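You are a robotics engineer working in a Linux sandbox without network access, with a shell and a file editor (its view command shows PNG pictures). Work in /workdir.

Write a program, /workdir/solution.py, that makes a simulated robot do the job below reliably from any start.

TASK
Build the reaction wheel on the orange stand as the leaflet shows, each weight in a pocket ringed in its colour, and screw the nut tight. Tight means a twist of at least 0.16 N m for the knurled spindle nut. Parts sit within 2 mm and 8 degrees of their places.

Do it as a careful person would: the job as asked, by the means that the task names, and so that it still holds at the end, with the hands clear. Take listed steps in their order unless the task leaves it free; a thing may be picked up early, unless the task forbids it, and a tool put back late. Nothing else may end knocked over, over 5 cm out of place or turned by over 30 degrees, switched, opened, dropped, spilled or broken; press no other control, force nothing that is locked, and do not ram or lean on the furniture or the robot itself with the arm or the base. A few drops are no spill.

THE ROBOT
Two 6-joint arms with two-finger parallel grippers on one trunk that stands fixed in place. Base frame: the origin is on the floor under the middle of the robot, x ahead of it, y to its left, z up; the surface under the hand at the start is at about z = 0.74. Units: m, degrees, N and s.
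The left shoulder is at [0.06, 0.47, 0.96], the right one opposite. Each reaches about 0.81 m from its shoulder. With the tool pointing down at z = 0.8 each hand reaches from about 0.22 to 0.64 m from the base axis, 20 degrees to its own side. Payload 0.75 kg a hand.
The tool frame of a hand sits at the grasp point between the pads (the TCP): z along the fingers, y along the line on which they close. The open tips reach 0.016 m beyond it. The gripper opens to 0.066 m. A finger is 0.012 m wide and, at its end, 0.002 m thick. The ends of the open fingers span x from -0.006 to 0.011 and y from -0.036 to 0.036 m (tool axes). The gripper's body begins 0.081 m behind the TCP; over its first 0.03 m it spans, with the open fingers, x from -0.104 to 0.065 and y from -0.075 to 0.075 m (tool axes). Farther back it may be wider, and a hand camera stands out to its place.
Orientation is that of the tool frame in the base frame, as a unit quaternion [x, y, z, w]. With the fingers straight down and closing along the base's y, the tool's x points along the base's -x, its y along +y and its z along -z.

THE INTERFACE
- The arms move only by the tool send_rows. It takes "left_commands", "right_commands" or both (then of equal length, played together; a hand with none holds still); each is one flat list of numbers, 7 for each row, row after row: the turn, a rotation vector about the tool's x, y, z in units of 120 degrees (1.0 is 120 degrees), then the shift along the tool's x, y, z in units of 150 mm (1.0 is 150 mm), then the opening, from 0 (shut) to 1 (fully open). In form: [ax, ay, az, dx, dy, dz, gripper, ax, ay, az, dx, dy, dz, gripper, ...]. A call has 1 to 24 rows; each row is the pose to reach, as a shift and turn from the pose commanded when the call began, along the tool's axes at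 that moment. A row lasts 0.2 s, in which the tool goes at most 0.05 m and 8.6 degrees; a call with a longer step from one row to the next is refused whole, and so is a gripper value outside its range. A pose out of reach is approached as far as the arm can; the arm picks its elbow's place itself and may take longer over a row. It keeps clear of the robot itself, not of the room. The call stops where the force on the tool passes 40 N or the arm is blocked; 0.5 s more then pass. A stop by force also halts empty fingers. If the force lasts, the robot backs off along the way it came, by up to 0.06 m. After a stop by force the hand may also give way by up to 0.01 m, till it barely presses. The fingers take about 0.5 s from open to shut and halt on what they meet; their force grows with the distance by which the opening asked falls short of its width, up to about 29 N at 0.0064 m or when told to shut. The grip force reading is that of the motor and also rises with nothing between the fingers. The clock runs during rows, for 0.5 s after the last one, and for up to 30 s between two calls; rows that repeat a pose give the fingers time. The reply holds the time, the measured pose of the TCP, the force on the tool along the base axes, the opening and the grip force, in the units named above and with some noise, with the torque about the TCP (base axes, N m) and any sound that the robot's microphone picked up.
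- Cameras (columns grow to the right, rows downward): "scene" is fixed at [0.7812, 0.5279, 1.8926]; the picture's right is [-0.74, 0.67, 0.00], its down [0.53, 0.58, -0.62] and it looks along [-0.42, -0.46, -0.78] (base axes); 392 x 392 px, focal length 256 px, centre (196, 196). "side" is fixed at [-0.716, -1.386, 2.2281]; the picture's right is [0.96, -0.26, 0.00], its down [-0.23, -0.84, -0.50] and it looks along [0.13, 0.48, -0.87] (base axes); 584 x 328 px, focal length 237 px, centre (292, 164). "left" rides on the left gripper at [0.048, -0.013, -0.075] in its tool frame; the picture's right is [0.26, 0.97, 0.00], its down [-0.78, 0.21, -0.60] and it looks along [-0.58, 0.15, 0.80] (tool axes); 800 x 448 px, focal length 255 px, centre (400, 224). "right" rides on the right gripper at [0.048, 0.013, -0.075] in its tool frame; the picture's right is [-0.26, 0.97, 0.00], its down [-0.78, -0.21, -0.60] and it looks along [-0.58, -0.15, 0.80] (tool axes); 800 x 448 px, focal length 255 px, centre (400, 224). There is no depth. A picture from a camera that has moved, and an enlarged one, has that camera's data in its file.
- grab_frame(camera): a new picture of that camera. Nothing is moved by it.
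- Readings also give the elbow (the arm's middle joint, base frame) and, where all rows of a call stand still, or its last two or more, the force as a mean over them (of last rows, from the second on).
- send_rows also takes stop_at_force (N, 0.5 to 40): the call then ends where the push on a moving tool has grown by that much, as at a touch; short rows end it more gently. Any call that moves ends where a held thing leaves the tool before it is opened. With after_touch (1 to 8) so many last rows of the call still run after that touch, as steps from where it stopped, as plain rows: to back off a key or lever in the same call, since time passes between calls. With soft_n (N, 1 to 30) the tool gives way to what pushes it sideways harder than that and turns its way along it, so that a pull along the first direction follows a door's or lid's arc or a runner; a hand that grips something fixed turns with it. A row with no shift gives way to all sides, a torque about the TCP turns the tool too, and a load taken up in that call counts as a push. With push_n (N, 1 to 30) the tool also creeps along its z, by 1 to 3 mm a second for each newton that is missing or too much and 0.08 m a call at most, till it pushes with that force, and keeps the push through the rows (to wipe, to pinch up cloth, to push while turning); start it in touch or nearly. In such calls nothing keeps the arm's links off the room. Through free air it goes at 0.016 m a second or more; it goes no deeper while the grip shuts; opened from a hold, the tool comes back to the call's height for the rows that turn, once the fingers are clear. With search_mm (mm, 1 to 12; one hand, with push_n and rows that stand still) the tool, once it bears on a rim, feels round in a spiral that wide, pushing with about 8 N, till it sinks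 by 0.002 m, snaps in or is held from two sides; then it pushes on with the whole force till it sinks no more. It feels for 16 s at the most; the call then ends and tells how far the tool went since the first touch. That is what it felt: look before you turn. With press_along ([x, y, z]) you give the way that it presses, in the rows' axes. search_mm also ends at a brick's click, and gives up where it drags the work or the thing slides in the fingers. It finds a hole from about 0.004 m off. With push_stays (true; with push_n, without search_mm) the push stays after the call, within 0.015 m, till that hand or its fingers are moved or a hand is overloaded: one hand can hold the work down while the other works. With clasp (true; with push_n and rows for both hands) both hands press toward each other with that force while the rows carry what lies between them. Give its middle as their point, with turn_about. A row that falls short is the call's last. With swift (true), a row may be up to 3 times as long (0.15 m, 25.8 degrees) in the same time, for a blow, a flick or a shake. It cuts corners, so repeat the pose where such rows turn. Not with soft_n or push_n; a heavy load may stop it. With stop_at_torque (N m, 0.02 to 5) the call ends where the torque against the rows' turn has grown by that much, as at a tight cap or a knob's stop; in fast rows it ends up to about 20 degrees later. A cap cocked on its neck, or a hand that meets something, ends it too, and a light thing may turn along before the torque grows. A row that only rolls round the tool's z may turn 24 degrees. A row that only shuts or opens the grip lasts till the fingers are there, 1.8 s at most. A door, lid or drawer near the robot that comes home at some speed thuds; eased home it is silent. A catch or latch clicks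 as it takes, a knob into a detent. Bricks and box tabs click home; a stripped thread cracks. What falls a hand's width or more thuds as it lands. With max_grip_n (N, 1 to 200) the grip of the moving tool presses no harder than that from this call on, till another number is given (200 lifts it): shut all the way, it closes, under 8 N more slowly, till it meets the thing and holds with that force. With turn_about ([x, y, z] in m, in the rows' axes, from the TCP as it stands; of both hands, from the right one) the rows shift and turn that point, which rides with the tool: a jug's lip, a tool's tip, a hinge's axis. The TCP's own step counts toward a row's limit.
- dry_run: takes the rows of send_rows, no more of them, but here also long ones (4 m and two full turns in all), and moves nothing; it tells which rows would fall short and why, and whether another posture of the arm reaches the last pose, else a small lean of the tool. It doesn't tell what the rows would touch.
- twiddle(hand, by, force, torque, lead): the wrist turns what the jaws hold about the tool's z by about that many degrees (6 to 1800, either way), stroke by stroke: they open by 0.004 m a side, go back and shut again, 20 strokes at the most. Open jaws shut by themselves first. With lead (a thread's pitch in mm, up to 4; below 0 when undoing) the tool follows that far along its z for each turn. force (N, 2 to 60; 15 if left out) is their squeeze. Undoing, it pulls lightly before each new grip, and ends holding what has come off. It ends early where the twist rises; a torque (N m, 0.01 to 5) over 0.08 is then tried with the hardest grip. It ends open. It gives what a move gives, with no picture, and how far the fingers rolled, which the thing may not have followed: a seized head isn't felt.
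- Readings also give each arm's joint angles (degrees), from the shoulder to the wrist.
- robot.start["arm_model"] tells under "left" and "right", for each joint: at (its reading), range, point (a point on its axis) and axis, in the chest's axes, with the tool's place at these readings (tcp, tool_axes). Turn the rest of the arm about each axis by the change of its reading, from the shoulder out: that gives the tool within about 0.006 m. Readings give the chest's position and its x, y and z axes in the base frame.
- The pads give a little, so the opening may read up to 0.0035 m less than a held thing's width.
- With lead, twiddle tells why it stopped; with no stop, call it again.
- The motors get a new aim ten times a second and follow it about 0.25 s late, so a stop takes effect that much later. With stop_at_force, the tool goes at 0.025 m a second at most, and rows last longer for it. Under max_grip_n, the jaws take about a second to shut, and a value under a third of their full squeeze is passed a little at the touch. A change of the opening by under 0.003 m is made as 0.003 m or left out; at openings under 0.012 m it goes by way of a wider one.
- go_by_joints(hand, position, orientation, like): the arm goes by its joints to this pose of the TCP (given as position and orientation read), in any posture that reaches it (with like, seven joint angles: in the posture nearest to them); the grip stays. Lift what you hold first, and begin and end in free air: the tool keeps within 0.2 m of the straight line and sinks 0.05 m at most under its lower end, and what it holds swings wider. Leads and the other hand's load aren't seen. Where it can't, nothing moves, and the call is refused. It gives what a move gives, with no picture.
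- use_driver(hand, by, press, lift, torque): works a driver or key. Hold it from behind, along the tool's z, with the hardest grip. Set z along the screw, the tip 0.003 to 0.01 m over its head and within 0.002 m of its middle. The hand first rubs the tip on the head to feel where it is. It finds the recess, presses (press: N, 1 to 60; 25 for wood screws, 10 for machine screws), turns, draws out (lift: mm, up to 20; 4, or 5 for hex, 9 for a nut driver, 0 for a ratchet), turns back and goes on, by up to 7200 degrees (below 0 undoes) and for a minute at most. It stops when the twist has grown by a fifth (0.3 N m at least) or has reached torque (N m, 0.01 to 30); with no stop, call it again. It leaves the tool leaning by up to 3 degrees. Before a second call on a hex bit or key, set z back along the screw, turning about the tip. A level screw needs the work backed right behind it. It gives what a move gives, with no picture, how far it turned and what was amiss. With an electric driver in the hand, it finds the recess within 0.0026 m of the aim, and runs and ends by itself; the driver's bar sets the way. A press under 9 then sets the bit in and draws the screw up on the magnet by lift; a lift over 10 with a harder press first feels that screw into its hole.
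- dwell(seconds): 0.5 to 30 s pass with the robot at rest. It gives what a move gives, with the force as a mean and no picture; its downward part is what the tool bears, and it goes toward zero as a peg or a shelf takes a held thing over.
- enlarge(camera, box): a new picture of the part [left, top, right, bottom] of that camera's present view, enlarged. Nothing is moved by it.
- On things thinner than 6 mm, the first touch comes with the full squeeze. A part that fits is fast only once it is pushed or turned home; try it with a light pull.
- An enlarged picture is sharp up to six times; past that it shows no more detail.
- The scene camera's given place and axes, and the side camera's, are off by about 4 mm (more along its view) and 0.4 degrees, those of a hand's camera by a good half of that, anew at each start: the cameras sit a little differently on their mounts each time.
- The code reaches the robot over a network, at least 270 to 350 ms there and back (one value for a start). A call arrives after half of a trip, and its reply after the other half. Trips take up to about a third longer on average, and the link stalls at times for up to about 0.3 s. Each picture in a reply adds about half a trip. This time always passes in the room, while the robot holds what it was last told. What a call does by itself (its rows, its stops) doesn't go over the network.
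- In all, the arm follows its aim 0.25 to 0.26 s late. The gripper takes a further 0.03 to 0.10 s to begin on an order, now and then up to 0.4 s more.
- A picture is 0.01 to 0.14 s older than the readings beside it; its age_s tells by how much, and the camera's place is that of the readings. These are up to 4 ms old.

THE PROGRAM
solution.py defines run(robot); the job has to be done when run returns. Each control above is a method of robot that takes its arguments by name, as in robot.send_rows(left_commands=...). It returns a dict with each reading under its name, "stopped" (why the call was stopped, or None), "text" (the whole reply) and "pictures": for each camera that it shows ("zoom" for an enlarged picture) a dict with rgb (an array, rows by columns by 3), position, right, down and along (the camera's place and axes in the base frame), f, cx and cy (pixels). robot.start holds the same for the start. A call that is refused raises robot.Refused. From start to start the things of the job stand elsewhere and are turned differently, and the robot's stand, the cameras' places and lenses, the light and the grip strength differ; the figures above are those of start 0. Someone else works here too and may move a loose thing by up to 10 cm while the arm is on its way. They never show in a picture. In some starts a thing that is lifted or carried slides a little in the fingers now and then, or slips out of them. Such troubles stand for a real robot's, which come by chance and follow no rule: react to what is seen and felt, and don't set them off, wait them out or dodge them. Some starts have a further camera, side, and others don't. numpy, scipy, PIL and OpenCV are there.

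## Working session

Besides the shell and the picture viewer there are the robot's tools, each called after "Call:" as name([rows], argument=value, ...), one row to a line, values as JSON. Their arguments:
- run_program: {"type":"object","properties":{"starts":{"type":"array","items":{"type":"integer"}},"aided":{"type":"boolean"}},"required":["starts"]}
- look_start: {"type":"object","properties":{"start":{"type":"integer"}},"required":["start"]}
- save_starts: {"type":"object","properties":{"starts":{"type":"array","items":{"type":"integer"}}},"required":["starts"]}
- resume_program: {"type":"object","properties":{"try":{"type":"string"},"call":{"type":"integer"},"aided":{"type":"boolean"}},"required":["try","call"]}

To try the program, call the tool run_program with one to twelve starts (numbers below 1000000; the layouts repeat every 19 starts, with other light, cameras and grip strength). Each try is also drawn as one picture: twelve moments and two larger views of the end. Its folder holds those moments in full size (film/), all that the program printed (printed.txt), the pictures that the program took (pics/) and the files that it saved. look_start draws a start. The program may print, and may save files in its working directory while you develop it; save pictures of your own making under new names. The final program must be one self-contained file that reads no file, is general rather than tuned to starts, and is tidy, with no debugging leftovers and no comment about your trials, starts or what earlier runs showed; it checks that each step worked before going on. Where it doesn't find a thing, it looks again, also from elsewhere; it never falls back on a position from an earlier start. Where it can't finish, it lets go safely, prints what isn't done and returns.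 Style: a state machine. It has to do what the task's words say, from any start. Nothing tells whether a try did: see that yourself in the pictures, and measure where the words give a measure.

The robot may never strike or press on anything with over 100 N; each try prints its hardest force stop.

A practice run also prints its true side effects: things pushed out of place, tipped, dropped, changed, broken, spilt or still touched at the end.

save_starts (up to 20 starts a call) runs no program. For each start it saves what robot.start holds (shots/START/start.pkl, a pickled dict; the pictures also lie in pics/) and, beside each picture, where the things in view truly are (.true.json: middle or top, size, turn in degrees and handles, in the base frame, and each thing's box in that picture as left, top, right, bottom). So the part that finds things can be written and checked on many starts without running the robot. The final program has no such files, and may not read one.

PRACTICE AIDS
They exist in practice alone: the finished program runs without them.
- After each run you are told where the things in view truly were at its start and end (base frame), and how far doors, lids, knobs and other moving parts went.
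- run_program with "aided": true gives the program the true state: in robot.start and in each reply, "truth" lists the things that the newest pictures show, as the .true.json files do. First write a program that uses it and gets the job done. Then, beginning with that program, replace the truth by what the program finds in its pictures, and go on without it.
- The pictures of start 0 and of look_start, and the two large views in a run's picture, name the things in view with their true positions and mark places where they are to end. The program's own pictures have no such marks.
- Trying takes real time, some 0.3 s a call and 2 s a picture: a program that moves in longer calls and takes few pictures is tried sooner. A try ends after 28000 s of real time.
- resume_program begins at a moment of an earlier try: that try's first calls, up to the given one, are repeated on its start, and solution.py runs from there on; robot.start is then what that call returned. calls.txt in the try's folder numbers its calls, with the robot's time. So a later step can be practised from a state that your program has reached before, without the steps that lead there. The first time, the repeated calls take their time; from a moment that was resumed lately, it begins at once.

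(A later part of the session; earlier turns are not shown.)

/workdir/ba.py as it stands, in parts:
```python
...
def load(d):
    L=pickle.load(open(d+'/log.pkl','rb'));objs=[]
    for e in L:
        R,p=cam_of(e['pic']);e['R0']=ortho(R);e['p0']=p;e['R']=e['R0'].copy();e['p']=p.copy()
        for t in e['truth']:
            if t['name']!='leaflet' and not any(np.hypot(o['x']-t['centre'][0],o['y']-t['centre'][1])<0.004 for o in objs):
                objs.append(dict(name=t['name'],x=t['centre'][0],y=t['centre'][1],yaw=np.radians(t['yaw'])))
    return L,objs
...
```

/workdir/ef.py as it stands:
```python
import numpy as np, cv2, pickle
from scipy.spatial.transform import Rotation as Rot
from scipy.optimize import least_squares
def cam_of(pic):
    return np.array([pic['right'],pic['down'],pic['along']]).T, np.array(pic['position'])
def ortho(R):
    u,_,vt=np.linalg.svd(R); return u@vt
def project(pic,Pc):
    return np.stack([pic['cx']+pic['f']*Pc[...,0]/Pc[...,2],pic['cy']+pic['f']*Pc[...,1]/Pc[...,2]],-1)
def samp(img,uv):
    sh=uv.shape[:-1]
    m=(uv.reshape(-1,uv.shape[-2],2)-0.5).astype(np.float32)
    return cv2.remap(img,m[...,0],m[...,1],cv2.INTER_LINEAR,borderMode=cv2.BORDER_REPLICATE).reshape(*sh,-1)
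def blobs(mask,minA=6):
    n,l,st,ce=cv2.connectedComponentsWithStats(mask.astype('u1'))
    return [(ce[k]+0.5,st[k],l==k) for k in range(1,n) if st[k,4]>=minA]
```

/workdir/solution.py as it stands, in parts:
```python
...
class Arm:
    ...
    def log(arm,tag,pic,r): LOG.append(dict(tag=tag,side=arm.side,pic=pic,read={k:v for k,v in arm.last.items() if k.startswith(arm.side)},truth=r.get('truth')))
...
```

View /workdir/start0/pics/000_left.png

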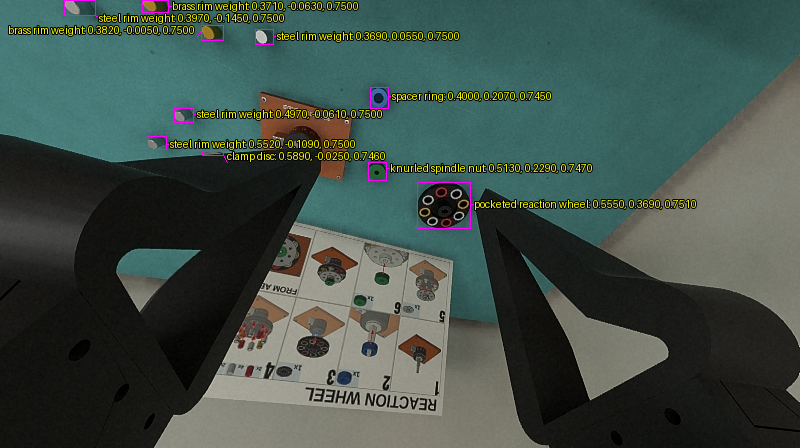

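```bash
cd /workdir && cat ba.py ba2.py em.py mont.py; ls runs/007_start0/pics | head -50; cat runs/007_start0/printed.txt | head -30
```

```text
import numpy as np, cv2, pickle, sys
from ef import *
from scipy.optimize import minimize
np.set_printoptions(precision=4,suppress=True,linewidth=170)
def Rz(a): return np.array([[np.cos(a),-np.sin(a),0],[np.sin(a),np.cos(a),0],[0,0,1]])
G=dict(px=0.05,py=0.06,pz=0.008,sx=0.044,sy=0.054,sz=0.010,sr=0.0027,canr=0.021,canz=0.038,flr=0.013,flz=0.043,tipr=0.003,tipz=0.095,
       pitch=0.037,ro=0.0105,ri=0.0075,wz=0.012,wr=0.0493,hubr=0.012,hubz=0.023,
       wtr=0.007,wtz=0.02,nr=0.015,nz=0.015,nb=0.004,spr=0.013,spz=0.01,spb=0.0065,dr=0.039,dz=0.002,dhr=0.012,dhz=0.013,dbr=0.0045,dpr=0.026,dho=0.003)
LUM=np.array([1,1,1])/3;RG=np.array([1,-1,0.]);GB=np.array([-.3,1,-1.]);BG=np.array([0,-1,1.])
def circ(c,r,z,t): return np.stack([c[0]+r*np.cos(t),c[1]+r*np.sin(t),z+0*t],-1)
def feats(kind,cam):
    """list of (fn(G)->points, tangent, outward, w)"""
    F=[]
    def C(cf,rk,zf,n,w,side=0):
        t=(np.arange(n)+.5)*2*np.pi/n
        out=np.stack([np.cos(t),np.sin(t),0*t],-1)
        P=circ(cf(G),G[rk],zf(G),t)
        facing=((cam-P)*out).sum(1)/np.linalg.norm(cam-P,axis=1)
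        k=np.ones(n,bool) if side==0 else facing*side>0.03
        t=t[k];out=out[k]
        if len(t):F.append((lambda g:circ(cf(g),g[rk],zf(g),t),np.stack([-np.sin(t),np.cos(t),0*t],-1),out,w,rk))
    def S(rk,z0,z1,n,w):
        d=np.hypot(*cam[:2]); 
        if d<1.5*G[rk]:return
        a=np.arctan2(cam[1],cam[0]);b=np.arccos(G[rk]/d)
        for t in (a+b,a-b):
            tt=np.full(n,t);z=np.linspace(z0,z1,n)
            F.append((lambda g,tt=tt,z=z:circ((0,0),g[rk],z,tt),np.tile([0,0,1.],(n,1)),np.stack([np.cos(tt),np.sin(tt),0*tt],-1),w,rk))
    O=lambda g:(0,0)
    if kind=='stand':
        for o in ([1,0],[-1,0],[0,1],[0,-1]):
            o=np.array(o+[0.]);t=np.array([-o[1],o[0],0]);s=np.linspace(-.9,.9,24)
            near=(cam@o)>abs(o@[G['px'],G['py'],0])
            if near: continue
            F.append((lambda g,o=o,t=t,s=s:(o+s[:,None]*t)*[g['px'],g['py'],0]+[0,0,g['pz']],np.tile(t,(24,1)),np.tile(o,(24,1)),RG,'plate'))
        for o in ([1,0],[-1,0],[0,1],[0,-1]):
            o=np.array(o+[0.]);t=np.array([-o[1],o[0],0]);s=np.linspace(-.9,.9,24)
            if (cam@o)>abs(o@[G['px'],G['py'],0])+0.01:
                F.append((lambda g,o=o,t=t,s=s:(o+s[:,None]*t)*[g['px'],g['py'],0]+[0,0,g.get('pb',0)],np.tile(t,(24,1)),np.tile(o,(24,1)),RG,'platelow'))
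        for a in (1,-1):
            for b in (1,-1):
                C(lambda g,a=a,b=b:(a*g['sx'],b*g['sy']),'sr',lambda g:g['sz'],10,-RG,-1)
        C(O,'canr',lambda g:g['canz'],30,-RG,-1)
        S('canr',0.024,0.034,4,-RG)
        C(O,'flr',lambda g:g['flz'],30,LUM,-1)
    elif 'wheel' in kind:
        for k in range(8):
            cf=lambda g,k=k:(g['pitch']*np.cos(k*np.pi/4),g['pitch']*np.sin(k*np.pi/4))
            C(cf,'ro',lambda g:g['wz'],16,np.array([1,0,0]));C(cf,'ri',lambda g:g['wz'],16,np.array([-1,0,0]))
        C(O,'wr',lambda g:g['wz'],60,-LUM,-1);C(O,'wr',lambda g:0,60,-LUM,1)
    elif 'weight' in kind:
        w=RG
        C(O,'wtr',lambda g:g['wtz']-0.0003,14,w,-1)
        if 'steel' not in kind:
            S('wtr',0.004,0.016,3,w);C(O,'wtr',lambda g:0.0003,14,w,1)
    elif 'nut' in kind:
        C(O,'nr',lambda g:g['nz'],24,np.array([0,0,-1]),-1);S('nr',0.003,0.012,3,np.array([0,0,-1]));C(O,'nr',lambda g:0,24,np.array([0,0,-1]),1)
        C(O,'nb',lambda g:g['nz'],12,np.array([0,-1,0]))
    elif 'spacer' in kind:
        C(O,'spr',lambda g:g['spz']-0.0003,24,BG,-1);S('spr',0.003,0.007,2,BG);C(O,'spr',lambda g:0.0003,24,BG,1)
    elif 'disc' in kind:
        C(O,'dr',lambda g:g['dz'],50,RG,-1);C(O,'dr',lambda g:0,50,RG,1)
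        C(O,'dbr',lambda g:g['dhz'],12,-LUM)
    return F
def search(img,uv,n,w,rng,ok):
    s=np.arange(-rng-1,rng+1.01,0.5)
    t=np.stack([-n[:,1],n[:,0]],-1)
    pr=sum(samp(img,uv[:,None]+s[None,:,None]*n[:,None]+k*t[:,None])@w for k in (-.7,0,.7))/3
    g=pr[:,:-2]-pr[:,2:]; s=s[1:-1]
    k=np.argmax(g[:,1:-1]*np.exp(-.5*(s[1:-1]/rng)**2),1)+1; i=np.arange(len(k))
    a,b,c=g[i,k-1],g[i,k],g[i,k+1]
    off=s[k]+0.5*np.clip(0.5*(a-c)/np.minimum(a-2*b+c,-1e-6),-1,1)
    good=(b>6)&(b>=a)&(b>=c)&(samp(ok,uv[:,None])[:,0,0]>0.99)
    return uv+off[:,None]*n,good
def okmask(pic):
    im=cv2.GaussianBlur(pic['rgb'],(0,0),1.5).astype(float)
    dark=(im.max(2)<48)
    n,l=cv2.connectedComponents(dark.astype('u1'))
    ids=set(l[-1,:])|set(l[250:,0])|set(l[250:,-1]);ids.discard(0)
    m=np.isin(l,list(ids)); m[:135]=False
    m=cv2.dilate(m.astype('u1'),np.ones((7,7)))
    ok=(1-m).astype('f');ok[:3]=0;ok[-3:]=0;ok[:,:3]=0;ok[:,-3:]=0
    return ok
def measure(e,objs,rng):
    pic=e['pic'];R,p=e['R'],e['p'];img=pic['rgb'].astype('f');M=[]
    if 'ok' not in e:e['ok']=okmask(pic)
    for oi,o in enumerate(objs):
        Ro=Rz(o['yaw']);c=np.array([o['x'],o['y'],0.74])
        pc=(c-p)@R
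        if pc[2]<0.04 or np.linalg.norm(pc)>0.42: continue
        for fn,T,out,w,nm in feats(o['name'],Ro.T@(p-c)):
            P=fn(G)@Ro.T+c;f=lambda X:project(pic,(X-p)@R)
            uv=f(P);t=f(P+1e-4*T@Ro.T)-uv;n=np.stack([t[:,1],-t[:,0]],-1);n/=np.linalg.norm(n,axis=1)[:,None]+1e-12
            n*=np.sign(((f(P+1e-4*out@Ro.T)-uv)*n).sum(1))[:,None]
            m,good=search(img,uv,n,w,rng,e['ok'])
            good&=((P-p)@R)[:,2]>0.02
            if good.any():M.append((oi,fn,good,m[good],n[good],nm))
    return M
def resid(e,M,objs,g,R,p):
    r=[]
    for oi,fn,good,m,n,nm in M:
        o=objs[oi];P=fn(g)[good]@Rz(o['yaw']).T+[o['x'],o['y'],0.74]
        r.append(((project(e['pic'],(P-p)@R)-m)*n).sum(1))
    return np.concatenate(r) if r else np.zeros(0)
def fitcam(e,objs,rngs):
    for rng in rngs:
        M=measure(e,objs,rng)
        if not M: return 0,9
        P=np.concatenate([fn(G)[good]@Rz(objs[oi]['yaw']).T+[objs[oi]['x'],objs[oi]['y'],0.74] for oi,fn,good,m,n,nm in M])
        m=np.concatenate([x[3] for x in M]);n=np.concatenate([x[4] for x in M])
        f=lambda x:np.r_[((project(e['pic'],(P-e['p']-x[3:])@(Rot.from_rotvec(x[:3]).as_matrix()@e['R']))-m)*n).sum(1),x[:3]/0.05,x[3:]/0.01]
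        s=least_squares(f,np.zeros(6),loss='cauchy',f_scale=max(0.3,rng/5),x_scale=[1,1,1,.2,.2,.2],max_nfev=25)
        e['R']=Rot.from_rotvec(s.x[:3]).as_matrix()@e['R'];e['p']=e['p']+s.x[3:]
    return (abs(s.fun[:-6])<0.6).sum(),np.median(abs(s.fun[:-6]))
def draw(e,objs,sc=2):
    pic=e['pic'];im=cv2.resize(pic['rgb'],None,fx=sc,fy=sc,interpolation=cv2.INTER_CUBIC)
    for o in objs:
        Ro=Rz(o['yaw']);c=np.array([o['x'],o['y'],0.74])
        if ((c-e['p'])@e['R'])[2]<0.04:continue
        for fn,*_ in feats(o['name'],Ro.T@(e['p']-c)):
            for u,v in project(pic,(fn(G)@Ro.T+c-e['p'])@e['R'])*sc:
                if 0<=u<im.shape[1] and 0<=v<im.shape[0]: im[int(v):int(v)+2,int(u):int(u)+2]=(255,255,0)
    return im
def load(d):
    L=pickle.load(open(d+'/log.pkl','rb'));objs=[]
    for e in L:
        R,p=cam_of(e['pic']);e['R0']=ortho(R);e['p0']=p;e['R']=e['R0'].copy();e['p']=p.copy()
        for t in e['truth']:
            if t['name']!='leaflet' and not any(np.hypot(o['x']-t['centre'][0],o['y']-t['centre'][1])<0.004 for o in objs):
                objs.append(dict(name=t['name'],x=t['centre'][0],y=t['centre'][1],yaw=np.radians(t['yaw'])))
    return L,objs
def coarse(e,objs):
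    pic=e['pic'];im=cv2.GaussianBlur(pic['rgb'],(0,0),1).astype('f')
    teal=np.clip(((im[...,1]-im[...,0])/(im[...,1]+5)-0.12)/0.12,0,1)*np.clip(((im[...,2]+5)/(im[...,1]+5)-0.7)/0.1,0,1)*np.clip((1.3-(im[...,2]+5)/(im[...,1]+5))/0.1,0,1)*np.clip((im[...,1]-35)/15,0,1)
    if 'ok' not in e:e['ok']=okmask(pic)
    sc=((1-2*teal)*e['ok']).astype('f')
    Pin=[];Pout=[];t=np.arange(12)*np.pi/6
    for o in objs:
        r,z={'stand':(0.046,0.008),'pocke':(0.044,0.008),'clamp':(0.034,0.002),'knurl':(0.011,0.012),'space':(0.010,0.008)}.get(o['name'][:5],(0.003,0.019))
        Pin.append(circ((o['x'],o['y']),r,0.74+z,t))
        Pout.append(circ((o['x'],o['y']),(r+0.018) if o['name']!='stand' else 0.08,0.74+z/2,t))
    P=np.concatenate(Pin+Pout);w=np.r_[np.ones(len(P)//2),-np.ones(len(P)//2)]
    k=(((P-e['p'])@e['R'])[:,2]>0.04)&(np.linalg.norm(P-e['p'],axis=1)<0.4);P=P[k];w=w[k]
    def cost(x,img):
        uv=project(pic,(P-e['p']-x[3:]*0.1)@(Rot.from_rotvec(x[:3]).as_matrix()@e['R']))
        return -(samp(img,uv[None])[0,:,0]*w).sum()+(x[:3]**2).sum()/0.1**2+(x[3:]**2).sum()/0.06**2
    b=cv2.GaussianBlur(sc,(0,0),2.5);g=np.radians(np.arange(-7.5,7.6,1.5))
    x=min((np.array([a,bb,c,0,0,0]) for a in g for bb in g for c in g),key=lambda x:cost(x,b))
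    x=minimize(cost,x,args=(cv2.GaussianBlur(sc,(0,0),1.5),),method='Nelder-Mead',options=dict(initial_simplex=x+np.vstack([np.zeros(6),np.eye(6)*0.02]),maxfev=800)).x
    e['R']=Rot.from_rotvec(x[:3]).as_matrix()@e['R'];e['p']=e['p']+x[3:]*0.1
from ba import *
from PIL import Image
from scipy.sparse import lil_matrix
G.update(px=0.055,py=0.065,sx=0.048,sy=0.058,sz=0.011,canr=0.022,canz=0.036,flz=0.040,pb=0.0005)
def runba(d):
    L,objs=load(d)
    st=dict(name='stand',x=0.494,y=0.109,yaw=0.)
    for e in L:
        coarse(e,objs+[st]);e['q']=fitcam(e,objs,[8,5,3,2])
    ok=[e for e in L[:18] if e['q'][0]>40 and e['q'][1]<0.3]
    for rng in (14,10,6,4,2):
        Ms=[measure(e,[st],rng) for e in ok]
        f=lambda x:np.concatenate([resid(e,M,[dict(x=x[0],y=x[1],yaw=x[2])],G,e['R'],e['p']) for e,M in zip(ok,Ms)])
        x=least_squares(f,[st['x'],st['y'],st['yaw']],loss='cauchy',f_scale=rng/4,x_scale=[.01,.01,.1]).x
        st.update(x=x[0],y=x[1],yaw=x[2])
    print(d,len(ok),st)
    objs.append(st)
    for e in L:
        a=dict(e);a['R']=e['R0'].copy();a['p']=e['p0'].copy();coarse(a,objs);qa=fitcam(a,objs,[8,5,3,2])
        qe=fitcam(e,objs,[5,3,2])
        if qa[0]>qe[0]:e.update(a);qe=qa
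        e['q']=qe
    return L,objs
if __name__=='__main__':
    out={}
    for s in (0,3,5):
        L,objs=runba(f'runs/005_start{s}')
        for i,e in enumerate(L): print(i,e['side'],e['q'][0],round(e['q'][1],2),(e['p']-e['p0'])*1000,Rot.from_matrix(e['R']@e['R0'].T).as_rotvec(degrees=True))
        out[s]=(L,objs)
    pickle.dump(out,open('tmp/ba.pkl','wb'))
import numpy as np,pickle
from scipy.spatial.transform import Rotation as Rot
from scipy.optimize import least_squares
np.set_printoptions(precision=2,suppress=True,linewidth=190)
def rv(v):return Rot.from_rotvec(v).as_matrix()
def chain(side,q):
    sg=-1 if side=='left' else 1
    ax=[(0,0,sg),(0,1,0),(0,1,0),(0,0,sg),(0,1,0),(0,0,sg)]
    off=[(0.06,-sg*0.47,0.96),(0,0,0),(0.05955,0,0.3),(0,0,0.2),(0,0,0.1),(0,0,0.105)]
    R=np.eye(3);p=np.zeros(3);A=[];P=[]
    for a,o,qq in zip(ax,off,q):
        p=p+R@o;A.append(R@a);P.append(p);R=R@rv(np.array(a)*qq)
    return np.array(A),np.array(P),R,p+R@[0,0,0.095]
D,G=pickle.load(open('tmp/ba3.pkl','rb'))
def data(s,side):
    out=[]
    for e in D[s][0]:
        if e['side']!=side:continue
        q=np.radians(np.delete(e['read'][side+'_joint angles'],2));A,P,R,t=chain(side,q)
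        Rt=Rot.from_quat(e['read'][side+'_orientation']).as_matrix()
        out.append(dict(q=q,A=A,P=P,R=R,t=t,dp=e['p']-e['p0'],dr=Rot.from_matrix(e['R']@e['R0'].T).as_rotvec(),p0=e['p0'],n=e['q'][0],chk=t-e['read'][side+'_position'],F=e['read'].get(side+'_mean force',[0,0,0]),e=e))
    return out
if __name__=='__main__':
  for s in D:
    d=data(s,'left')
    print(s,np.abs([x['chk'] for x in d]).max(0)*1000)
    for i,x in enumerate(d):
        dt=x['dp']+np.cross(x['dr'],x['t']-x['p0'])
        print(i,np.degrees(x['q']).round(0),'rot tool',np.degrees(x['R'].T@x['dr']),'base',np.degrees(x['dr']),'tcp base',dt*1000,'tool',x['R'].T@dt*1000)
    break
import sys
from PIL import Image
def mont(files,out,cols=2,scale=1.0,rot=False):
    ims=[Image.open(f).convert('RGB') for f in files]
    if rot: ims=[i.rotate(180) for i in ims]
    w=int(max(i.width for i in ims)*scale); h=int(max(i.height for i in ims)*scale)
    rows=(len(ims)+cols-1)//cols
    im=Image.new('RGB',(w*cols,h*rows))
    for k,i in enumerate(ims):
        im.paste(i.resize((int(i.width*scale),int(i.height*scale)),Image.LANCZOS),(w*(k%cols),h*(k//cols)))
    im.save(out)
if __name__=='__main__':
    mont(sys.argv[4:],sys.argv[1],int(sys.argv[2]),float(sys.argv[3]))
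000_left.json
000_left.png
000_right.json
000_right.png
000_scene.json
000_scene.png
000_side.json
000_side.png
005_left.json
005_left.png
006_zoom.json
006_zoom.png
008_left.json
008_left.png
011_left.json
011_left.png
012_zoom.json
012_zoom.png
014_left.json
014_left.png
017_left.json
017_left.png
020_right.json
020_right.png
021_zoom.json
021_zoom.png
024_right.json
024_right.png
026_right.json
026_right.png
027_zoom.json
027_zoom.png
030_right.json
030_right.png
032_right.json
032_right.png
037_left.json
037_left.png
038_zoom.json
038_zoom.png
040_left.json
040_left.png
042_zoom.json
042_zoom.png
044_left.json
044_left.png
045_zoom.json
045_zoom.png
048_left.json
048_left.png
```

```bash
cd /workdir && python3 -c "
import pickle,numpy as np
L=pickle.load(open('runs/007_start0/log.pkl','rb'))
print(L[20]['read']); print({k:v for k,v in L[20]['pic'].items() if k!='rgb'}); print(L[20]['truth'])
from scipy.spatial.transform import Rotation as Rot
for s in range(0,19,3):
    S=pickle.load(open(f'shots/{s}/start.pkl','rb'))
    for side in ('left','right'):
        R=Rot.from_quat(S[side+'_orientation']).as_matrix();p=np.array(S[side+'_position']);pic=S['pictures'][side]
        print(s,side,(R.T@(pic['position']-p)*1000).round(2),Rot.from_matrix(R.T@np.array([pic['right'],pic['down'],pic['along']]).T).as_euler('ZXY',degrees=True).round(2),pic['f'],S['chest position'])
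"; python3 em2.py | tail -8
```

```text
{'left_position': [0.4776, 0.167, 0.8776], 'left_orientation': [0.525, 0.774, -0.206, 0.288], 'left_ft_force': [-2.2, 1.2, 0.4], 'left_mean force': [-2.14, 1.2, 0.84], 'left_wrist_torque': [0.05, -0.07, 0.04], 'left_finger_gap': 0.0658, 'left_grip_force': 0.0, 'left_joint angles': [25.7, 23.7, 0.0, 104.0, 56.8, 33.3, -86.5], 'left_elbow': [0.2178, 0.394, 1.2111], "left joints allow a turn about the tool's z of": [90.0, -260.0]}
{'position': array([0.4351, 0.2417, 0.9021]), 'right': array([ 0.8283,  0.5292, -0.184 ]), 'down': array([ 0.2723, -0.0932,  0.9577]), 'along': array([ 0.4896, -0.8434, -0.2212]), 'f': 254.7, 'cx': 400.0, 'cy': 224.0, 'age_s': 0.034}
[{'name': 'pocketed reaction wheel', 'centre': [0.555, 0.369, 0.751], 'size': [0.099, 0.099, 0.023], 'yaw': -61.0, 'tilt': 0, 'foot_top_z': [0.74, 0.763]}, {'name': 'brass rim weight', 'centre': [0.371, -0.063, 0.75], 'size': [0.014, 0.014, 0.02], 'yaw': -86.0, 'tilt': 0, 'foot_top_z': [0.74, 0.76]}, {'name': 'steel rim weight', 'centre': [0.369, 0.055, 0.75], 'size': [0.014, 0.014, 0.02], 'yaw': -113.0, 'tilt': 0, 'foot_top_z': [0.74, 0.76]}, {'name': 'aluminium rim weight', 'centre': [0.327, -0.113, 0.75], 'size': [0.014, 0.014, 0.02], 'yaw': -63.0, 'tilt': 0, 'foot_top_z': [0.74, 0.76]}, {'name': 'steel rim weight', 'centre': [0.552, -0.109, 0.75], 'size': [0.014, 0.014, 0.02], 'yaw': -74.0, 'tilt': 0, 'foot_top_z': [0.74, 0.76]}, {'name': 'brass rim weight', 'centre': [0.382, -0.005, 0.75], 'size': [0.014, 0.014, 0.02], 'yaw': -55.0, 'tilt': 0, 'foot_top_z': [0.74, 0.76]}, {'name': 'steel rim weight', 'centre': [0.397, -0.145, 0.75], 'size': [0.014, 0.014, 0.02], 'yaw': -106.0, 'tilt': 0, 'foot_top_z': [0.74, 0.76]}, {'name': 'aluminium rim weight', 'centre': [0.573, 0.045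, 0.75], 'size': [0.014, 0.014, 0.02], 'yaw': -112.0, 'tilt': 0, 'foot_top_z': [0.74, 0.76]}, {'name': 'steel rim weight', 'centre': [0.497, -0.061, 0.75], 'size': [0.014, 0.014, 0.02], 'yaw': -85.0, 'tilt': 0, 'foot_top_z': [0.74, 0.76]}, {'name': 'clamp disc', 'centre': [0.589, -0.025, 0.746], 'size': [0.078, 0.078, 0.013], 'yaw': -84.0, 'tilt': 0, 'foot_top_z': [0.74, 0.753]}, {'name': 'knurled spindle nut', 'centre': [0.513, 0.229, 0.747], 'size': [0.03, 0.03, 0.015], 'yaw': -57.0, 'tilt': 0, 'foot_top_z': [0.74, 0.755]}, {'name': 'leaflet', 'centre': [0.773, 0.233, 0.873], 'size': [0.42, 0.193, 0.265], 'yaw': -95.0, 'tilt': 0, 'foot_top_z': [0.74, 1.005]}]
0 left [ 47.6  -13.09 -74.93] [ 7.512e+01 -3.668e+01  7.000e-02] 254.7 [-0.0001, 0.0002, 0.96]
0 right [ 47.69  13.29 -74.79] [ 1.0481e+02 -3.6690e+01 -5.0000e-02] 254.7 [-0.0001, 0.0002, 0.96]
3 left [ 47.38 -12.84 -74.91] [ 75.26 -36.68   0.13] 254.7 [0.0, 0.0, 0.9601]
3 right [ 48.57  12.94 -74.55] [ 1.0487e+02 -3.6670e+01 -4.0000e-02] 254.7 [0.0, 0.0, 0.9601]
6 left [ 47.22 -13.09 -74.79] [ 7.520e+01 -3.664e+01 -3.000e-02] 254.7 [0.0, -0.0001, 0.9601]
6 right [ 48.57  12.95 -74.6 ] [104.84 -36.74  -0.  ] 254.7 [0.0, -0.0001, 0.9601]
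9 left [ 47.1  -12.74 -74.66] [ 75.12 -36.56   0.09] 254.7 [-0.0001, -0.0001, 0.9598]
9 right [ 48.12  12.49 -74.57] [ 1.0484e+02 -3.6560e+01 -3.0000e-02] 254.7 [-0.0001, -0.0001, 0.9598]
12 left [ 48.05 -12.59 -75.03] [ 75.12 -36.6   -0.  ] 254.7 [-0.0001, -0.0001, 0.9601]
12 right [ 47.27  12.74 -74.61] [ 1.0486e+02 -3.6620e+01 -7.0000e-02] 254.7 [-0.0001, -0.0001, 0.9601]
15 left [ 47.42 -12.85 -74.66] [ 7.530e+01 -3.662e+01  1.000e-02] 254.7 [-0.0002, -0.0001, 0.9601]
15 right [ 48.17  12.69 -74.38] [104.89 -36.65  -0.13] 254.7 [-0.0002, -0.0001, 0.9601]
18 left [ 47.55 -12.84 -74.77] [ 74.89 -36.63  -0.23] 254.7 [0.0001, -0.0001, 0.9602]
18 right [ 48.02  12.99 -74.73] [ 1.0477e+02 -3.6650e+01 -1.0000e-01] 254.7 [0.0001, -0.0001, 0.9602]
5 right dq [ 0.26 -0.39 -1.42 -0.49  1.44 -1.21] cr [0.14 0.4  0.01] cp [ 5.22 -3.97 -2.74] rest [ 0.13  0.29 -2.01  0.17 -1.12  0.52  1.1   0.06  0.34  0.04] | rms deg [0.05 0.05 0.07] mm [0.84 0.38 0.26]
['g', 'base']
0 left dq [ 0.83 -0.41  0.13 -2.87 -1.    1.75] cr [-0.02 -0.03 -0.02] cp [ 0.52 -1.42 -1.22] rest [ 0.02  0.01 -0.21  0.17  0.23  0.11 -0.03 -0.13 -0.16 -0.04] | rms deg [0.06 0.08 0.02] mm [0.34 0.2  0.17]
0 right dq [ 0.57 -0.03 -0.25 -2.32  0.55 -0.24] cr [ 0.19  0.09 -0.01] cp [-0.86 -0.75  3.49] rest [ 0.03 -0.06 -0.1  -0.04  0.19  0.09  0.02 -0.08  0.14 -0.1 ] | rms deg [0.03 0.02 0.06] mm [0.17 0.18 0.09]
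3 left dq [ 0.2   0.05  0.   -0.8   1.5   3.68] cr [-0.01 -0.   -0.03] cp [ 2.79 -0.01 -0.76] rest [ 0.03 -0.02 -0.    0.2   0.17 -0.33 -0.01  0.24 -0.06 -0.05] | rms deg [0.05 0.07 0.03] mm [0.2  0.25 0.19]
3 right dq [ 0.14  1.55 -0.8  -0.43  1.98  4.14] cr [-0.18  0.18  0.02] cp [-1.73  0.91  3.31] rest [-0.04  0.04  0.32 -0.17  0.35 -0.67  0.01  0.33 -0.04  0.01] | rms deg [0.05 0.06 0.08] mm [0.2  0.22 0.11]
5 left dq [-0.84 -0.11  0.06  2.35 -0.32  1.48] cr [ 0.25  0.14 -0.  ] cp [-2.32 -1.99  1.18] rest [ 0.02 -0.   -0.31  0.01 -0.06 -0.25  0.03 -0.08  0.06 -0.11] | rms deg [0.04 0.05 0.04] mm [0.26 0.28 0.21]
5 right dq [ 0.31 -0.    0.7  -0.26  1.12 -0.82] cr [-0.1   0.07 -0.  ] cp [ 5.12 -0.49 -3.57] rest [ 0.02  0.02 -0.07  0.1  -0.16 -0.57  0.01  0.4  -0.03  0.02] | rms deg [0.03 0.02 0.04] mm [0.3  0.34 0.33]
```

```bash
cd /workdir && python3 -c "
import pickle,numpy as np
from scipy.spatial.transform import Rotation as Rot
np.set_printoptions(precision=2,suppress=True)
for s in (0,3,5):
  L=pickle.load(open(f'runs/005_start{s}/log.pkl','rb'))
  for side in ('left','right'):
    A=[]
    for e in L:
        if e['side']!=side: continue
        S=e['read'];pic=e['pic']
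        R=Rot.from_quat(S[side+'_orientation']).as_matrix();p=np.array(S[side+'_position'])
        A.append(np.r_[(R.T@(pic['position']-p)*1000),Rot.from_matrix(R.T@np.array([pic['right'],pic['down'],pic['along']]).T).as_euler('ZXY',degrees=True)])
    print(s,side,np.mean(A,0),np.std(A,0))
"
```

```text
0 left [ 47.52 -12.78 -74.84  75.13 -36.65   0.  ] [0.21 0.18 0.15 0.08 0.04 0.09]
0 right [ 47.8   13.26 -74.67 104.9  -36.68  -0.  ] [0.38 0.31 0.11 0.18 0.07 0.08]
3 left [ 47.48 -12.5  -74.74  75.19 -36.64   0.06] [0.27 0.18 0.19 0.05 0.06 0.07]
3 right [ 48.32  13.28 -74.87 104.89 -36.69   0.01] [0.22 0.24 0.2  0.16 0.06 0.05]
5 left [ 47.85 -12.78 -74.94  75.22 -36.62  -0.04] [0.17 0.16 0.18 0.08 0.05 0.06]
5 right [ 47.61  12.25 -74.52 104.92 -36.61  -0.04] [0.2  0.32 0.2  0.14 0.05 0.07]
```

```bash
mkdir -p /workdir/src && cd /workdir && cat > src/a_core.py <<'EOF'
import math

import cv2
import numpy as np
from scipy.spatial.transform import Rotation

MM = 0.001
DEG = math.pi / 180
TABLE = 0.74
UP = np.array([0.0, 0.0, 1.0])
X, Y, Z = np.eye(3)


# ---------------------------------------------------------------- poses

def turn(vector):
    """Rotation matrix of a rotation vector."""
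    return cv2.Rodrigues(np.asarray(vector, float))[0]


def turn_of(matrix):
    """Rotation vector of a rotation matrix."""
    return Rotation.from_matrix(matrix).as_rotvec()


def pose(position=(0, 0, 0), rotation=np.eye(3)):
    T = np.eye(4)
    T[:3, :3] = rotation
    T[:3, 3] = position
    return T


def inv(T):
    return pose(-T[:3, 3] @ T[:3, :3], T[:3, :3].T)


def step(twist):
    """Pose of a small motion given as (rotation vector, shift)."""
    return pose(twist[3:], turn(twist[:3]))


def step_between(A, B):
    """The motion from pose A to pose B, in the axes of A."""
    D = inv(A) @ B
    return np.r_[turn_of(D[:3, :3]), D[:3, 3]]


def apply(T, points):
    return points @ T[:3, :3].T + T[:3, 3]


def shifted(T, shift):
    return pose(T[:3, 3] + shift, T[:3, :3])


def norm(v):
    return np.linalg.norm(v, axis=-1)


def wrap(angle, period=2 * math.pi):
    return (angle + period / 2) % period - period / 2


# ---------------------------------------------------------------- arm geometry

SHOULDER = {'left': np.array([0.06, 0.47, 0.96]), 'right': np.array([0.06, -0.47, 0.96])}
UPPER_ARM, ELBOW_OFFSET, FOREARM, HAND = 0.3, 0.05955, 0.3, 0.1998
LINKS = np.array([[0, 0, 0], [0, 0, 0], [ELBOW_OFFSET, 0, UPPER_ARM], [0, 0, FOREARM], [0, 0, 0], [0, 0, HAND]])
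AXES = np.array([Z, Y, Y, Z, Y, Z])
FINGERS_DOWN = np.diag([-1.0, 1.0, -1.0])


def forward(q):
    """Tool pose relative to the shoulder, with the joints' axes and places."""
    R, p, axes, places = np.eye(3), np.zeros(3), [], []
    for link, axis, angle in zip(LINKS, AXES, q):
        p = p + R @ link
        axes.append(R @ axis)
        places.append(p)
        R = R @ turn(axis * angle)
    return pose(p, R), np.array(axes), np.array(places)


def inverse(T):
    """Joint angles (elbow up, wrist bent down) for a tool pose relative to the shoulder."""
    wrist = T[:3, 3] - HAND * T[:3, 2]
    upper, lean = math.hypot(ELBOW_OFFSET, UPPER_ARM), math.atan2(ELBOW_OFFSET, UPPER_ARM)
    bend = math.acos(np.clip((wrist @ wrist - upper ** 2 - FOREARM ** 2) / (2 * upper * FOREARM), -1, 1))
    base = math.atan2(wrist[1], wrist[0])
    shoulder = (math.atan2(norm(wrist[:2]), wrist[2]) - lean
                - math.atan2(FOREARM * math.sin(bend), upper + FOREARM * math.cos(bend)))
    M = (turn(Z * base) @ turn(Y * (shoulder + bend + lean))).T @ T[:3, :3]
    return np.array([base, shoulder, bend + lean, math.atan2(M[1, 2], M[0, 2]),
                     math.acos(np.clip(M[2, 2], -1, 1)), math.atan2(M[2, 1], -M[2, 0])])


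def bearing(side, point):
    d = np.asarray(point)[:2] - SHOULDER[side][:2]
    return math.atan2(d[1], d[0])


def aimed(side, point, lean=0.0, roll=0.0):
    """Tool axes at a point: fingers down, leaning away from the shoulder, then turned about the vertical."""
    return turn(Z * (bearing(side, point) + roll)) @ turn(-Y * lean) @ FINGERS_DOWN
EOF
cat > fit0.py <<'EOF'
# fit the nonlinear model to the offline camera poses of starts 0,3,5 (for experiments only)
import pickle,sys
exec(open('src/a_core.py').read())
from scipy.optimize import least_squares
np.set_printoptions(precision=3,suppress=True,linewidth=170)
D,G=pickle.load(open('tmp/ba3.pkl','rb'))
MOUNT={s:pose([0.0477,-g*0.0129,-0.0748],Rotation.from_euler('ZX',[90-g*14.87,-36.65],degrees=True).as_matrix()) for s,g in (('left',1),('right',-1))}
out={}
for s in D:
  for side in ('left','right'):
    E=[e for e in D[s][0] if e['side']==side and e['q'][0]>40]
    Tr=[pose(e['read'][side+'_position'],Rotation.from_quat(e['read'][side+'_orientation']).as_matrix()) for e in E]
    Q=[inverse(shifted(T,-SHOULDER[side])) for T in Tr]
    pri=np.r_[[.02,.015,.015,.04,.03,.05],[.007]*3,[.002]*3,[.004]*3,[.003]*3]
    def f(x):
        r=[step_between(pose(e['p'],e['R']),pose(SHOULDER[side])@step(x[6:12])@forward(q+x[:6])[0]@MOUNT[side]@step(x[12:18]))/np.r_[[.001]*3,[.0003]*3] for e,q in zip(E,Q)]
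        return np.r_[np.concatenate(r),x/pri]
    r=least_squares(f,np.zeros(18),loss='soft_l1',x_scale=pri);x=r.x
    print(s,side,len(E),x[:9]/DEG,x[9:12]/MM,x[12:15]/DEG,x[15:]/MM,np.median(abs(r.fun[:-18].reshape(-1,6)),0))
    out[s,side]=x.round(6).tolist()
  out[s,'objs']=[(o['name'],round(float(o['x']),5),round(float(o['y']),5),round(float(o['yaw']),4)) for o in D[s][1]]
open('tmp/cal.py','w').write('CAL='+repr(out)+'\n')
print(out[0,'objs'])
EOF
python3 fit0.py
```

```text
0 left 35 [-0.682 -0.183 -0.281  2.89  -0.386 -1.657  0.199  0.047 -0.073] [-3.33  -3.859 -4.56 ] [-0.11  -0.029 -0.027] [-0.878  1.501 -2.476] [1.166 1.011 0.628 0.568 0.745 1.151]
0 right 12 [ 0.414  0.333 -0.948 -2.298 -0.395 -0.25  -0.144  0.124  0.048] [-2.293 -0.314  1.039] [ 0.267 -0.038 -0.039] [ 1.509 -3.514  2.787] [1.512 0.617 0.989 0.823 0.932 0.845]
3 left 35 [-0.332  0.583  0.638  0.761  0.433 -3.831  0.158 -0.454 -0.039] [5.955 0.286 6.812] [0.156 0.079 0.032] [ 0.889 -3.54  -0.724] [1.252 0.769 0.799 0.924 1.072 1.571]
3 right 12 [ 0.702 -0.601  0.968 -0.731 -1.517  4.998  0.278 -0.743  0.075] [9.654 0.238 9.719] [ 0.575 -0.056 -0.008] [ -2.47  -15.303  10.769] [6.938 6.583 5.634 2.747 0.924 2.824]
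5 left 35 [ 0.885 -0.007 -0.185 -2.293 -0.075 -1.314 -0.031 -0.093  0.088] [-2.497  0.369 -3.013] [ 0.111 -0.224 -0.136] [-2.371  1.264  1.135] [0.788 0.693 0.686 0.601 0.827 0.813]
5 right 12 [ 0.364  0.223  0.693 -0.383 -1.049 -0.515 -0.137 -0.834  0.042] [ 8.192 -3.17   3.545] [0.366 0.039 0.03 ] [-0.763 -6.303 -4.345] [0.837 1.389 1.211 1.173 0.925 1.934]
[('spacer ring', 0.39999, 0.20694, -1.6232), ('pocketed reaction wheel', 0.55509, 0.369, -1.0585), ('brass rim weight', 0.3711, -0.06284, -1.501), ('steel rim weight', 0.36898, 0.05505, -1.9722), ('aluminium rim weight', 0.32711, -0.11311, -1.0996), ('steel rim weight', 0.55198, -0.109, -1.2915), ('brass rim weight', 0.38172, -0.00502, -0.9599), ('steel rim weight', 0.39708, -0.14503, -1.85), ('aluminium rim weight', 0.57301, 0.04506, -1.9548), ('steel rim weight', 0.49688, -0.06091, -1.4835), ('clamp disc', 0.58912, -0.02521, -1.4661), ('knurled spindle nut', 0.51292, 0.22908, -0.9948), ('stand', 0.49203, 0.10995, -0.0002)]
```

```bash
cd /workdir && cat > src/x_exp.py <<'EOF'
import pickle
np.set_printoptions(precision=2,suppress=True,linewidth=170)
LOG=[]
class XArm:
    def __init__(s,robot,side,x):
        s.r=robot;s.side=side;s.x=np.array(x);s.last=robot.start;s.cmd=s.read();s.g=1.0
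    def read(s):
        return pose(s.last[s.side+'_position'],Rotation.from_quat(s.last[s.side+'_orientation']).as_matrix())
    def true(s,T=None):
        T=s.read() if T is None else T
        return pose(SHOULDER[s.side])@step(s.x[6:12])@forward(inverse(shifted(T,-SHOULDER[s.side]))+s.x[:6])[0]
    def toread(s,T):
        return shifted(forward(inverse(inv(step(s.x[6:12]))@shifted(T,-SHOULDER[s.side]))-s.x[:6])[0],SHOULDER[s.side])
    def rows(s,T,g=None,stp=0.03,hold=0,**kw):
        g=s.g if g is None else g
        while True:
            d=step_between(s.cmd,T);n=max(1,math.ceil(norm(d[3:])/stp),math.ceil(norm(d[:3])/(8*DEG)));m=min(n,24-hold)
            rows=[]
            for i in list(range(1,m+1))+[m]*hold: rows+=list(d[:3]*i/n/(120*DEG))+list(d[3:]*i/n/0.15)+[g]
            s.last=s.r.send_rows(**{s.side+'_commands':[float(v) for v in rows]},**kw)
            s.cmd=s.cmd@step(d*m/n);s.g=g
            if s.last['stopped']:print('STOP',s.last['stopped'])
            if m==n or s.last['stopped']:return s.last
    def go(s,T,**k):return s.rows(s.toread(T),**k)
    def settle(s,T,n=4,tol=0.0004):
        for i in range(n):
            e=step_between(s.read(),s.toread(T))
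            if norm(e[3:])<tol and norm(e[:3])<0.4*DEG:break
            s.rows(s.cmd@step(e*0.8),hold=1)
    def say(s,tag,T=None):
        t=s.true();k=s.side
        print(tag,'t%.0f'%s.last['time'],'pos',(t[:3,3]-[0,0,TABLE])/MM,'' if T is None else ('err',(t[:3,3]-T[:3,3])/MM,turn_of(t[:3,:3]@T[:3,:3].T)/DEG),'cmd-read',(s.cmd[:3,3]-s.read()[:3,3])/MM,'F',s.last[k+'_ft_force'],'Tq',s.last[k+'_wrist_torque'],'gap',s.last[k+'_finger_gap'],s.last[k+'_grip_force'],[l for l in s.last['text'].split('\n') if 'sound' in l or 'hear' in l])
    def snap(s,tag,box=None):
        r=s.r.grab_frame(camera=s.side) if box is None else s.r.enlarge(camera=s.side,box=box)
        pic=r['pictures'][s.side if box is None else 'zoom']
        LOG.append(dict(tag=tag,side=s.side,pic=pic,read={k:v for k,v in s.last.items() if k.startswith(s.side)},truth=r.get('truth'),true=s.true()))
        return r.get('truth')
def truth(robot,name):
    r=robot.grab_frame(camera='scene')
    return [(t['centre'],t['yaw'],t['tilt'],t['foot_top_z']) for t in r.get('truth',[]) if name in t['name']]
EOF
cat > src/x1.py <<'EOF'
def run(robot):
    L=XArm(robot,'left',CAL[0,'left']);R=XArm(robot,'right',CAL[0,'right'])
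    O={}
    for o in CAL[0,'objs']:O.setdefault(o[0],[]).append(o[1:])
    S=np.array([*O['stand'][0][:2],TABLE])
    R.rows(pose([0.3,-0.35,0.95],FINGERS_DOWN))
    def tool(p,z,lean=0,roll=0,Rm=None):
        Rm=aimed('left',p,lean,roll) if Rm is None else Rm
        return pose(np.array([p[0],p[1],TABLE+z])-Rm@[0.003,0,0.016],Rm)
    def pick(tag,p,z,width,box,Rm=None):
        g=min(1,(width+0.016)/0.066)
        L.go(tool(p,0.13,Rm=Rm),g=g);L.go(tool(p,z+0.025,Rm=Rm),hold=1);L.settle(tool(p,z+0.025,Rm=Rm));L.snap(tag+' over')
        T=tool(p,z,Rm=Rm);L.rows(shifted(L.cmd,[0,0,-0.023]),stp=0.008,hold=1);L.settle(T);L.say(tag+' down',T);L.snap(tag+' at')
        L.rows(L.cmd,g=0,hold=4);L.say(tag+' shut',T);L.snap(tag+' shut')
        L.go(tool(p,0.06,Rm=Rm),stp=0.015);L.go(tool(p,0.14,Rm=Rm),hold=1);L.say(tag+' up');L.snap(tag+' up');L.snap(tag+' upz',box)
    def put(tag,z,zseat,width,Rm=None,box=None):
        L.go(tool(S,0.135,Rm=Rm));T=tool(S,z+0.101,Rm=Rm);L.go(T,stp=0.01,hold=1);L.settle(T);L.say(tag+' hover',T);L.snap(tag+' hover');L.snap(tag+' hoverz',box)
        zz=0.101
        while zz>zseat-0.003:
            d=min(0.006,zz-zseat+0.0031);zz-=d
            L.rows(shifted(L.cmd,[0,0,-d]),stp=0.003,hold=1);L.say(tag+' in %.0f'%(zz/MM),tool(S,z+zz,Rm=Rm))
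        L.snap(tag+' seated')
        L.rows(L.cmd,g=(width+0.012)/0.066,hold=3);L.say(tag+' open')
        L.go(tool(S,0.14,Rm=Rm),stp=0.015,hold=1);L.snap(tag+' after');print(truth(robot,tag))
    pick('spacer',O['spacer ring'][0],0.003,0.026,[300,90,500,202])
    put('spacer',0.003,0.042,0.026,box=[300,90,500,202])
    w=O['pocketed reaction wheel'][0]
    Rm=aimed('left',w,0,0)
    pick('wheel',w,0.014,0.026,[200,50,600,274],Rm)
    put('wheel',0.014,0.052,0.026,turn(Z*wrap(-math.pi/2-w[2],math.pi))@Rm,box=[200,50,600,274])
    print(robot.dry_run(left_commands=[0,0,0,0,0,0,1]))
    pickle.dump(LOG,open('log.pkl','wb'))
EOF
cat src/a_core.py tmp/cal.py src/x_exp.py src/x1.py > solution.py
```

```text
(no output)
```

Call:
run_program(starts=[0], aided=true)

```text
start 0: the program ran to its end; ended at 111 s after 86 calls; force stops 0; side effects: none; picture: runs/008_start0/film.png
truly, at the start (base frame, m): spacer ring middle [0.4, 0.207, 0.745], turned -93.0 degrees; pocketed reaction wheel middle [0.555, 0.369, 0.751], turned -61.0 degrees; brass rim weight middle [0.371, -0.063, 0.75], turned -86.0 degrees; steel rim weight middle [0.369, 0.055, 0.75], turned -113.0 degrees; aluminium rim weight middle [0.327, -0.113, 0.75], turned -63.0 degrees; steel rim weight middle [0.552, -0.109, 0.75], turned -74.0 degrees; brass rim weight middle [0.382, -0.005, 0.75], turned -55.0 degrees; steel rim weight middle [0.397, -0.145, 0.75], turned -106.0 degrees; steel rim weight middle [0.497, -0.061, 0.75], turned -85.0 degrees; clamp disc middle [0.589, -0.025, 0.746], turned -84.0 degrees; knurled spindle nut middle [0.513, 0.229, 0.747], turned -57.0 degrees
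truly, at the end (base frame, m): pocketed reaction wheel middle [0.492, 0.11, 0.805], turned -86.0 degrees; brass rim weight middle [0.371, -0.063, 0.75], turned -86.0 degrees; aluminium rim weight middle [0.327, -0.113, 0.75], turned -63.0 degrees; brass rim weight middle [0.382, -0.005, 0.75], turned -55.0 degrees; steel rim weight middle [0.397, -0.145, 0.75], turned -106.0 degrees; aluminium rim weight middle [0.573, 0.045, 0.75], turned -112.0 degrees; clamp disc middle [0.589, -0.025, 0.746], turned -84.0 degrees; knurled spindle nut middle [0.513, 0.229, 0.747], turned -57.0 degrees; leaflet middle [0.773, 0.233, 0.873], turned -95.0 degrees
0.49])) cmd-read [ -3.39   4.93 -22.76] F [-4.4, 2.7, 18.4] Tq [0.28, 0.1, 0.06] gap 0.0247 29.0 []
wheel in 49 t105 pos [499.1  101.23 111.53] ('err', array([ 4.81, -6.76, 32.63]), array([-1.77, -2.2 , -0.4 ])) cmd-read [ -3.99   5.63 -25.26] F [-3.4, 2.5, 20.3] Tq [0.29, 0.11, 0.03] gap 0.0247 28.6 []
wheel open t107 pos [495.4  104.05  90.54]  cmd-read [-0.19  2.83 -4.36] F [0.2, -1.1, 0.4] Tq [0.08, 0.11, -0.01] gap 0.0379 0.1 []
[([0.492, 0.11, 0.805], -86.0, 0, [0.794, 0.817])]
{'stopped': None, 'text': 'every row is in reach', 'every row is in reach': '', 'truth': [{'name': 'spacer ring', 'centre': [0.492, 0.11, 0.789], 'size': [0.026, 0.026, 0.01], 'yaw': -84.0, 'tilt': 0, 'foot_top_z': [0.784, 0.794]}, {'name': 'pocketed reaction wheel', 'centre': [0.492, 0.11, 0.805], 'size': [0.099, 0.099, 0.023], 'yaw': -86.0, 'tilt': 0, 'foot_top_z': [0.794, 0.817]}, {'name': 'brass rim weight', 'centre': [0.371, -0.063, 0.75], 'size': [0.014, 0.014, 0.02], 'yaw': -86.0, 'tilt': 0, 'foot_top_z': [0.74, 0.76]}, {'name': 'steel rim weight', 'centre': [0.369, 0.055, 0.75], 'size': [0.014, 0.014, 0.02], 'yaw': -113.0, 'tilt': 0, 'foot_top_z':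 [0.74, 0.76]}, {'name': 'aluminium rim weight', 'centre': [0.327, -0.113, 0.75], 'size': [0.014, 0.014, 0.02], 'yaw': -63.0, 'tilt': 0, 'foot_top_z': [0.74, 0.76]}, {'name': 'steel rim weight', 'centre': [0.552, -0.109, 0.75], 'size': [0.014, 0.014, 0.02], 'yaw': -74.0, 'tilt': 0, 'foot_top_z': [0.74, 0.76]}, {'name': 'brass rim weight', 'centre': [0.382, -0.005, 0.75], 'size': [0.014, 0.014, 0.02], 'yaw': -55.0, 'tilt': 0, 'foot_top_z': [0.74, 0.76]}, {'name': 'steel rim weight', 'centre': [0.397, -0.145, 0.75], 'size': [0.014, 0.014, 0.02], 'yaw': -106.0, 'tilt': 0, 'foot_top_z': [0.74, 0.76]}, {'name': 'aluminium rim weight', 'centre': [0.573, 0.045, 0.75], 'size': [0.014, 0.014, 0.02], 'yaw': -112.0, 'tilt': 0, 'foot_top_z': [0.74, 0.76]}, {'name': 'steel rim weight', 'centre': [0.497, -0.061, 0.75], 'size': [0.014, 0.014, 0.02], 'yaw': -85.0, 'tilt': 0, 'foot_top_z': [0.74, 0.76]}, {'name': 'clamp disc', 'centre': [0.589, -0.025, 0.746], 'size': [0.078, 0.078, 0.013], 'yaw': -84.0, 'tilt': 0, 'foot_top_z': [0.74, 0.753]}, {'name': 'knurled spindle nut', 'centre': [0.513, 0.229, 0.747], 'size': [0.03, 0.03, 0.015], 'yaw': -57.0, 'tilt': 0, 'foot_top_z': [0.74, 0.755]}, {'name': 'leaflet', 'centre': [0.773, 0.233, 0.873], 'size': [0.42, 0.193, 0.265], 'yaw': -95.0, 'tilt': 0, 'foot_top_z': [0.74, 1.005]}], 'pictures': {}}
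```

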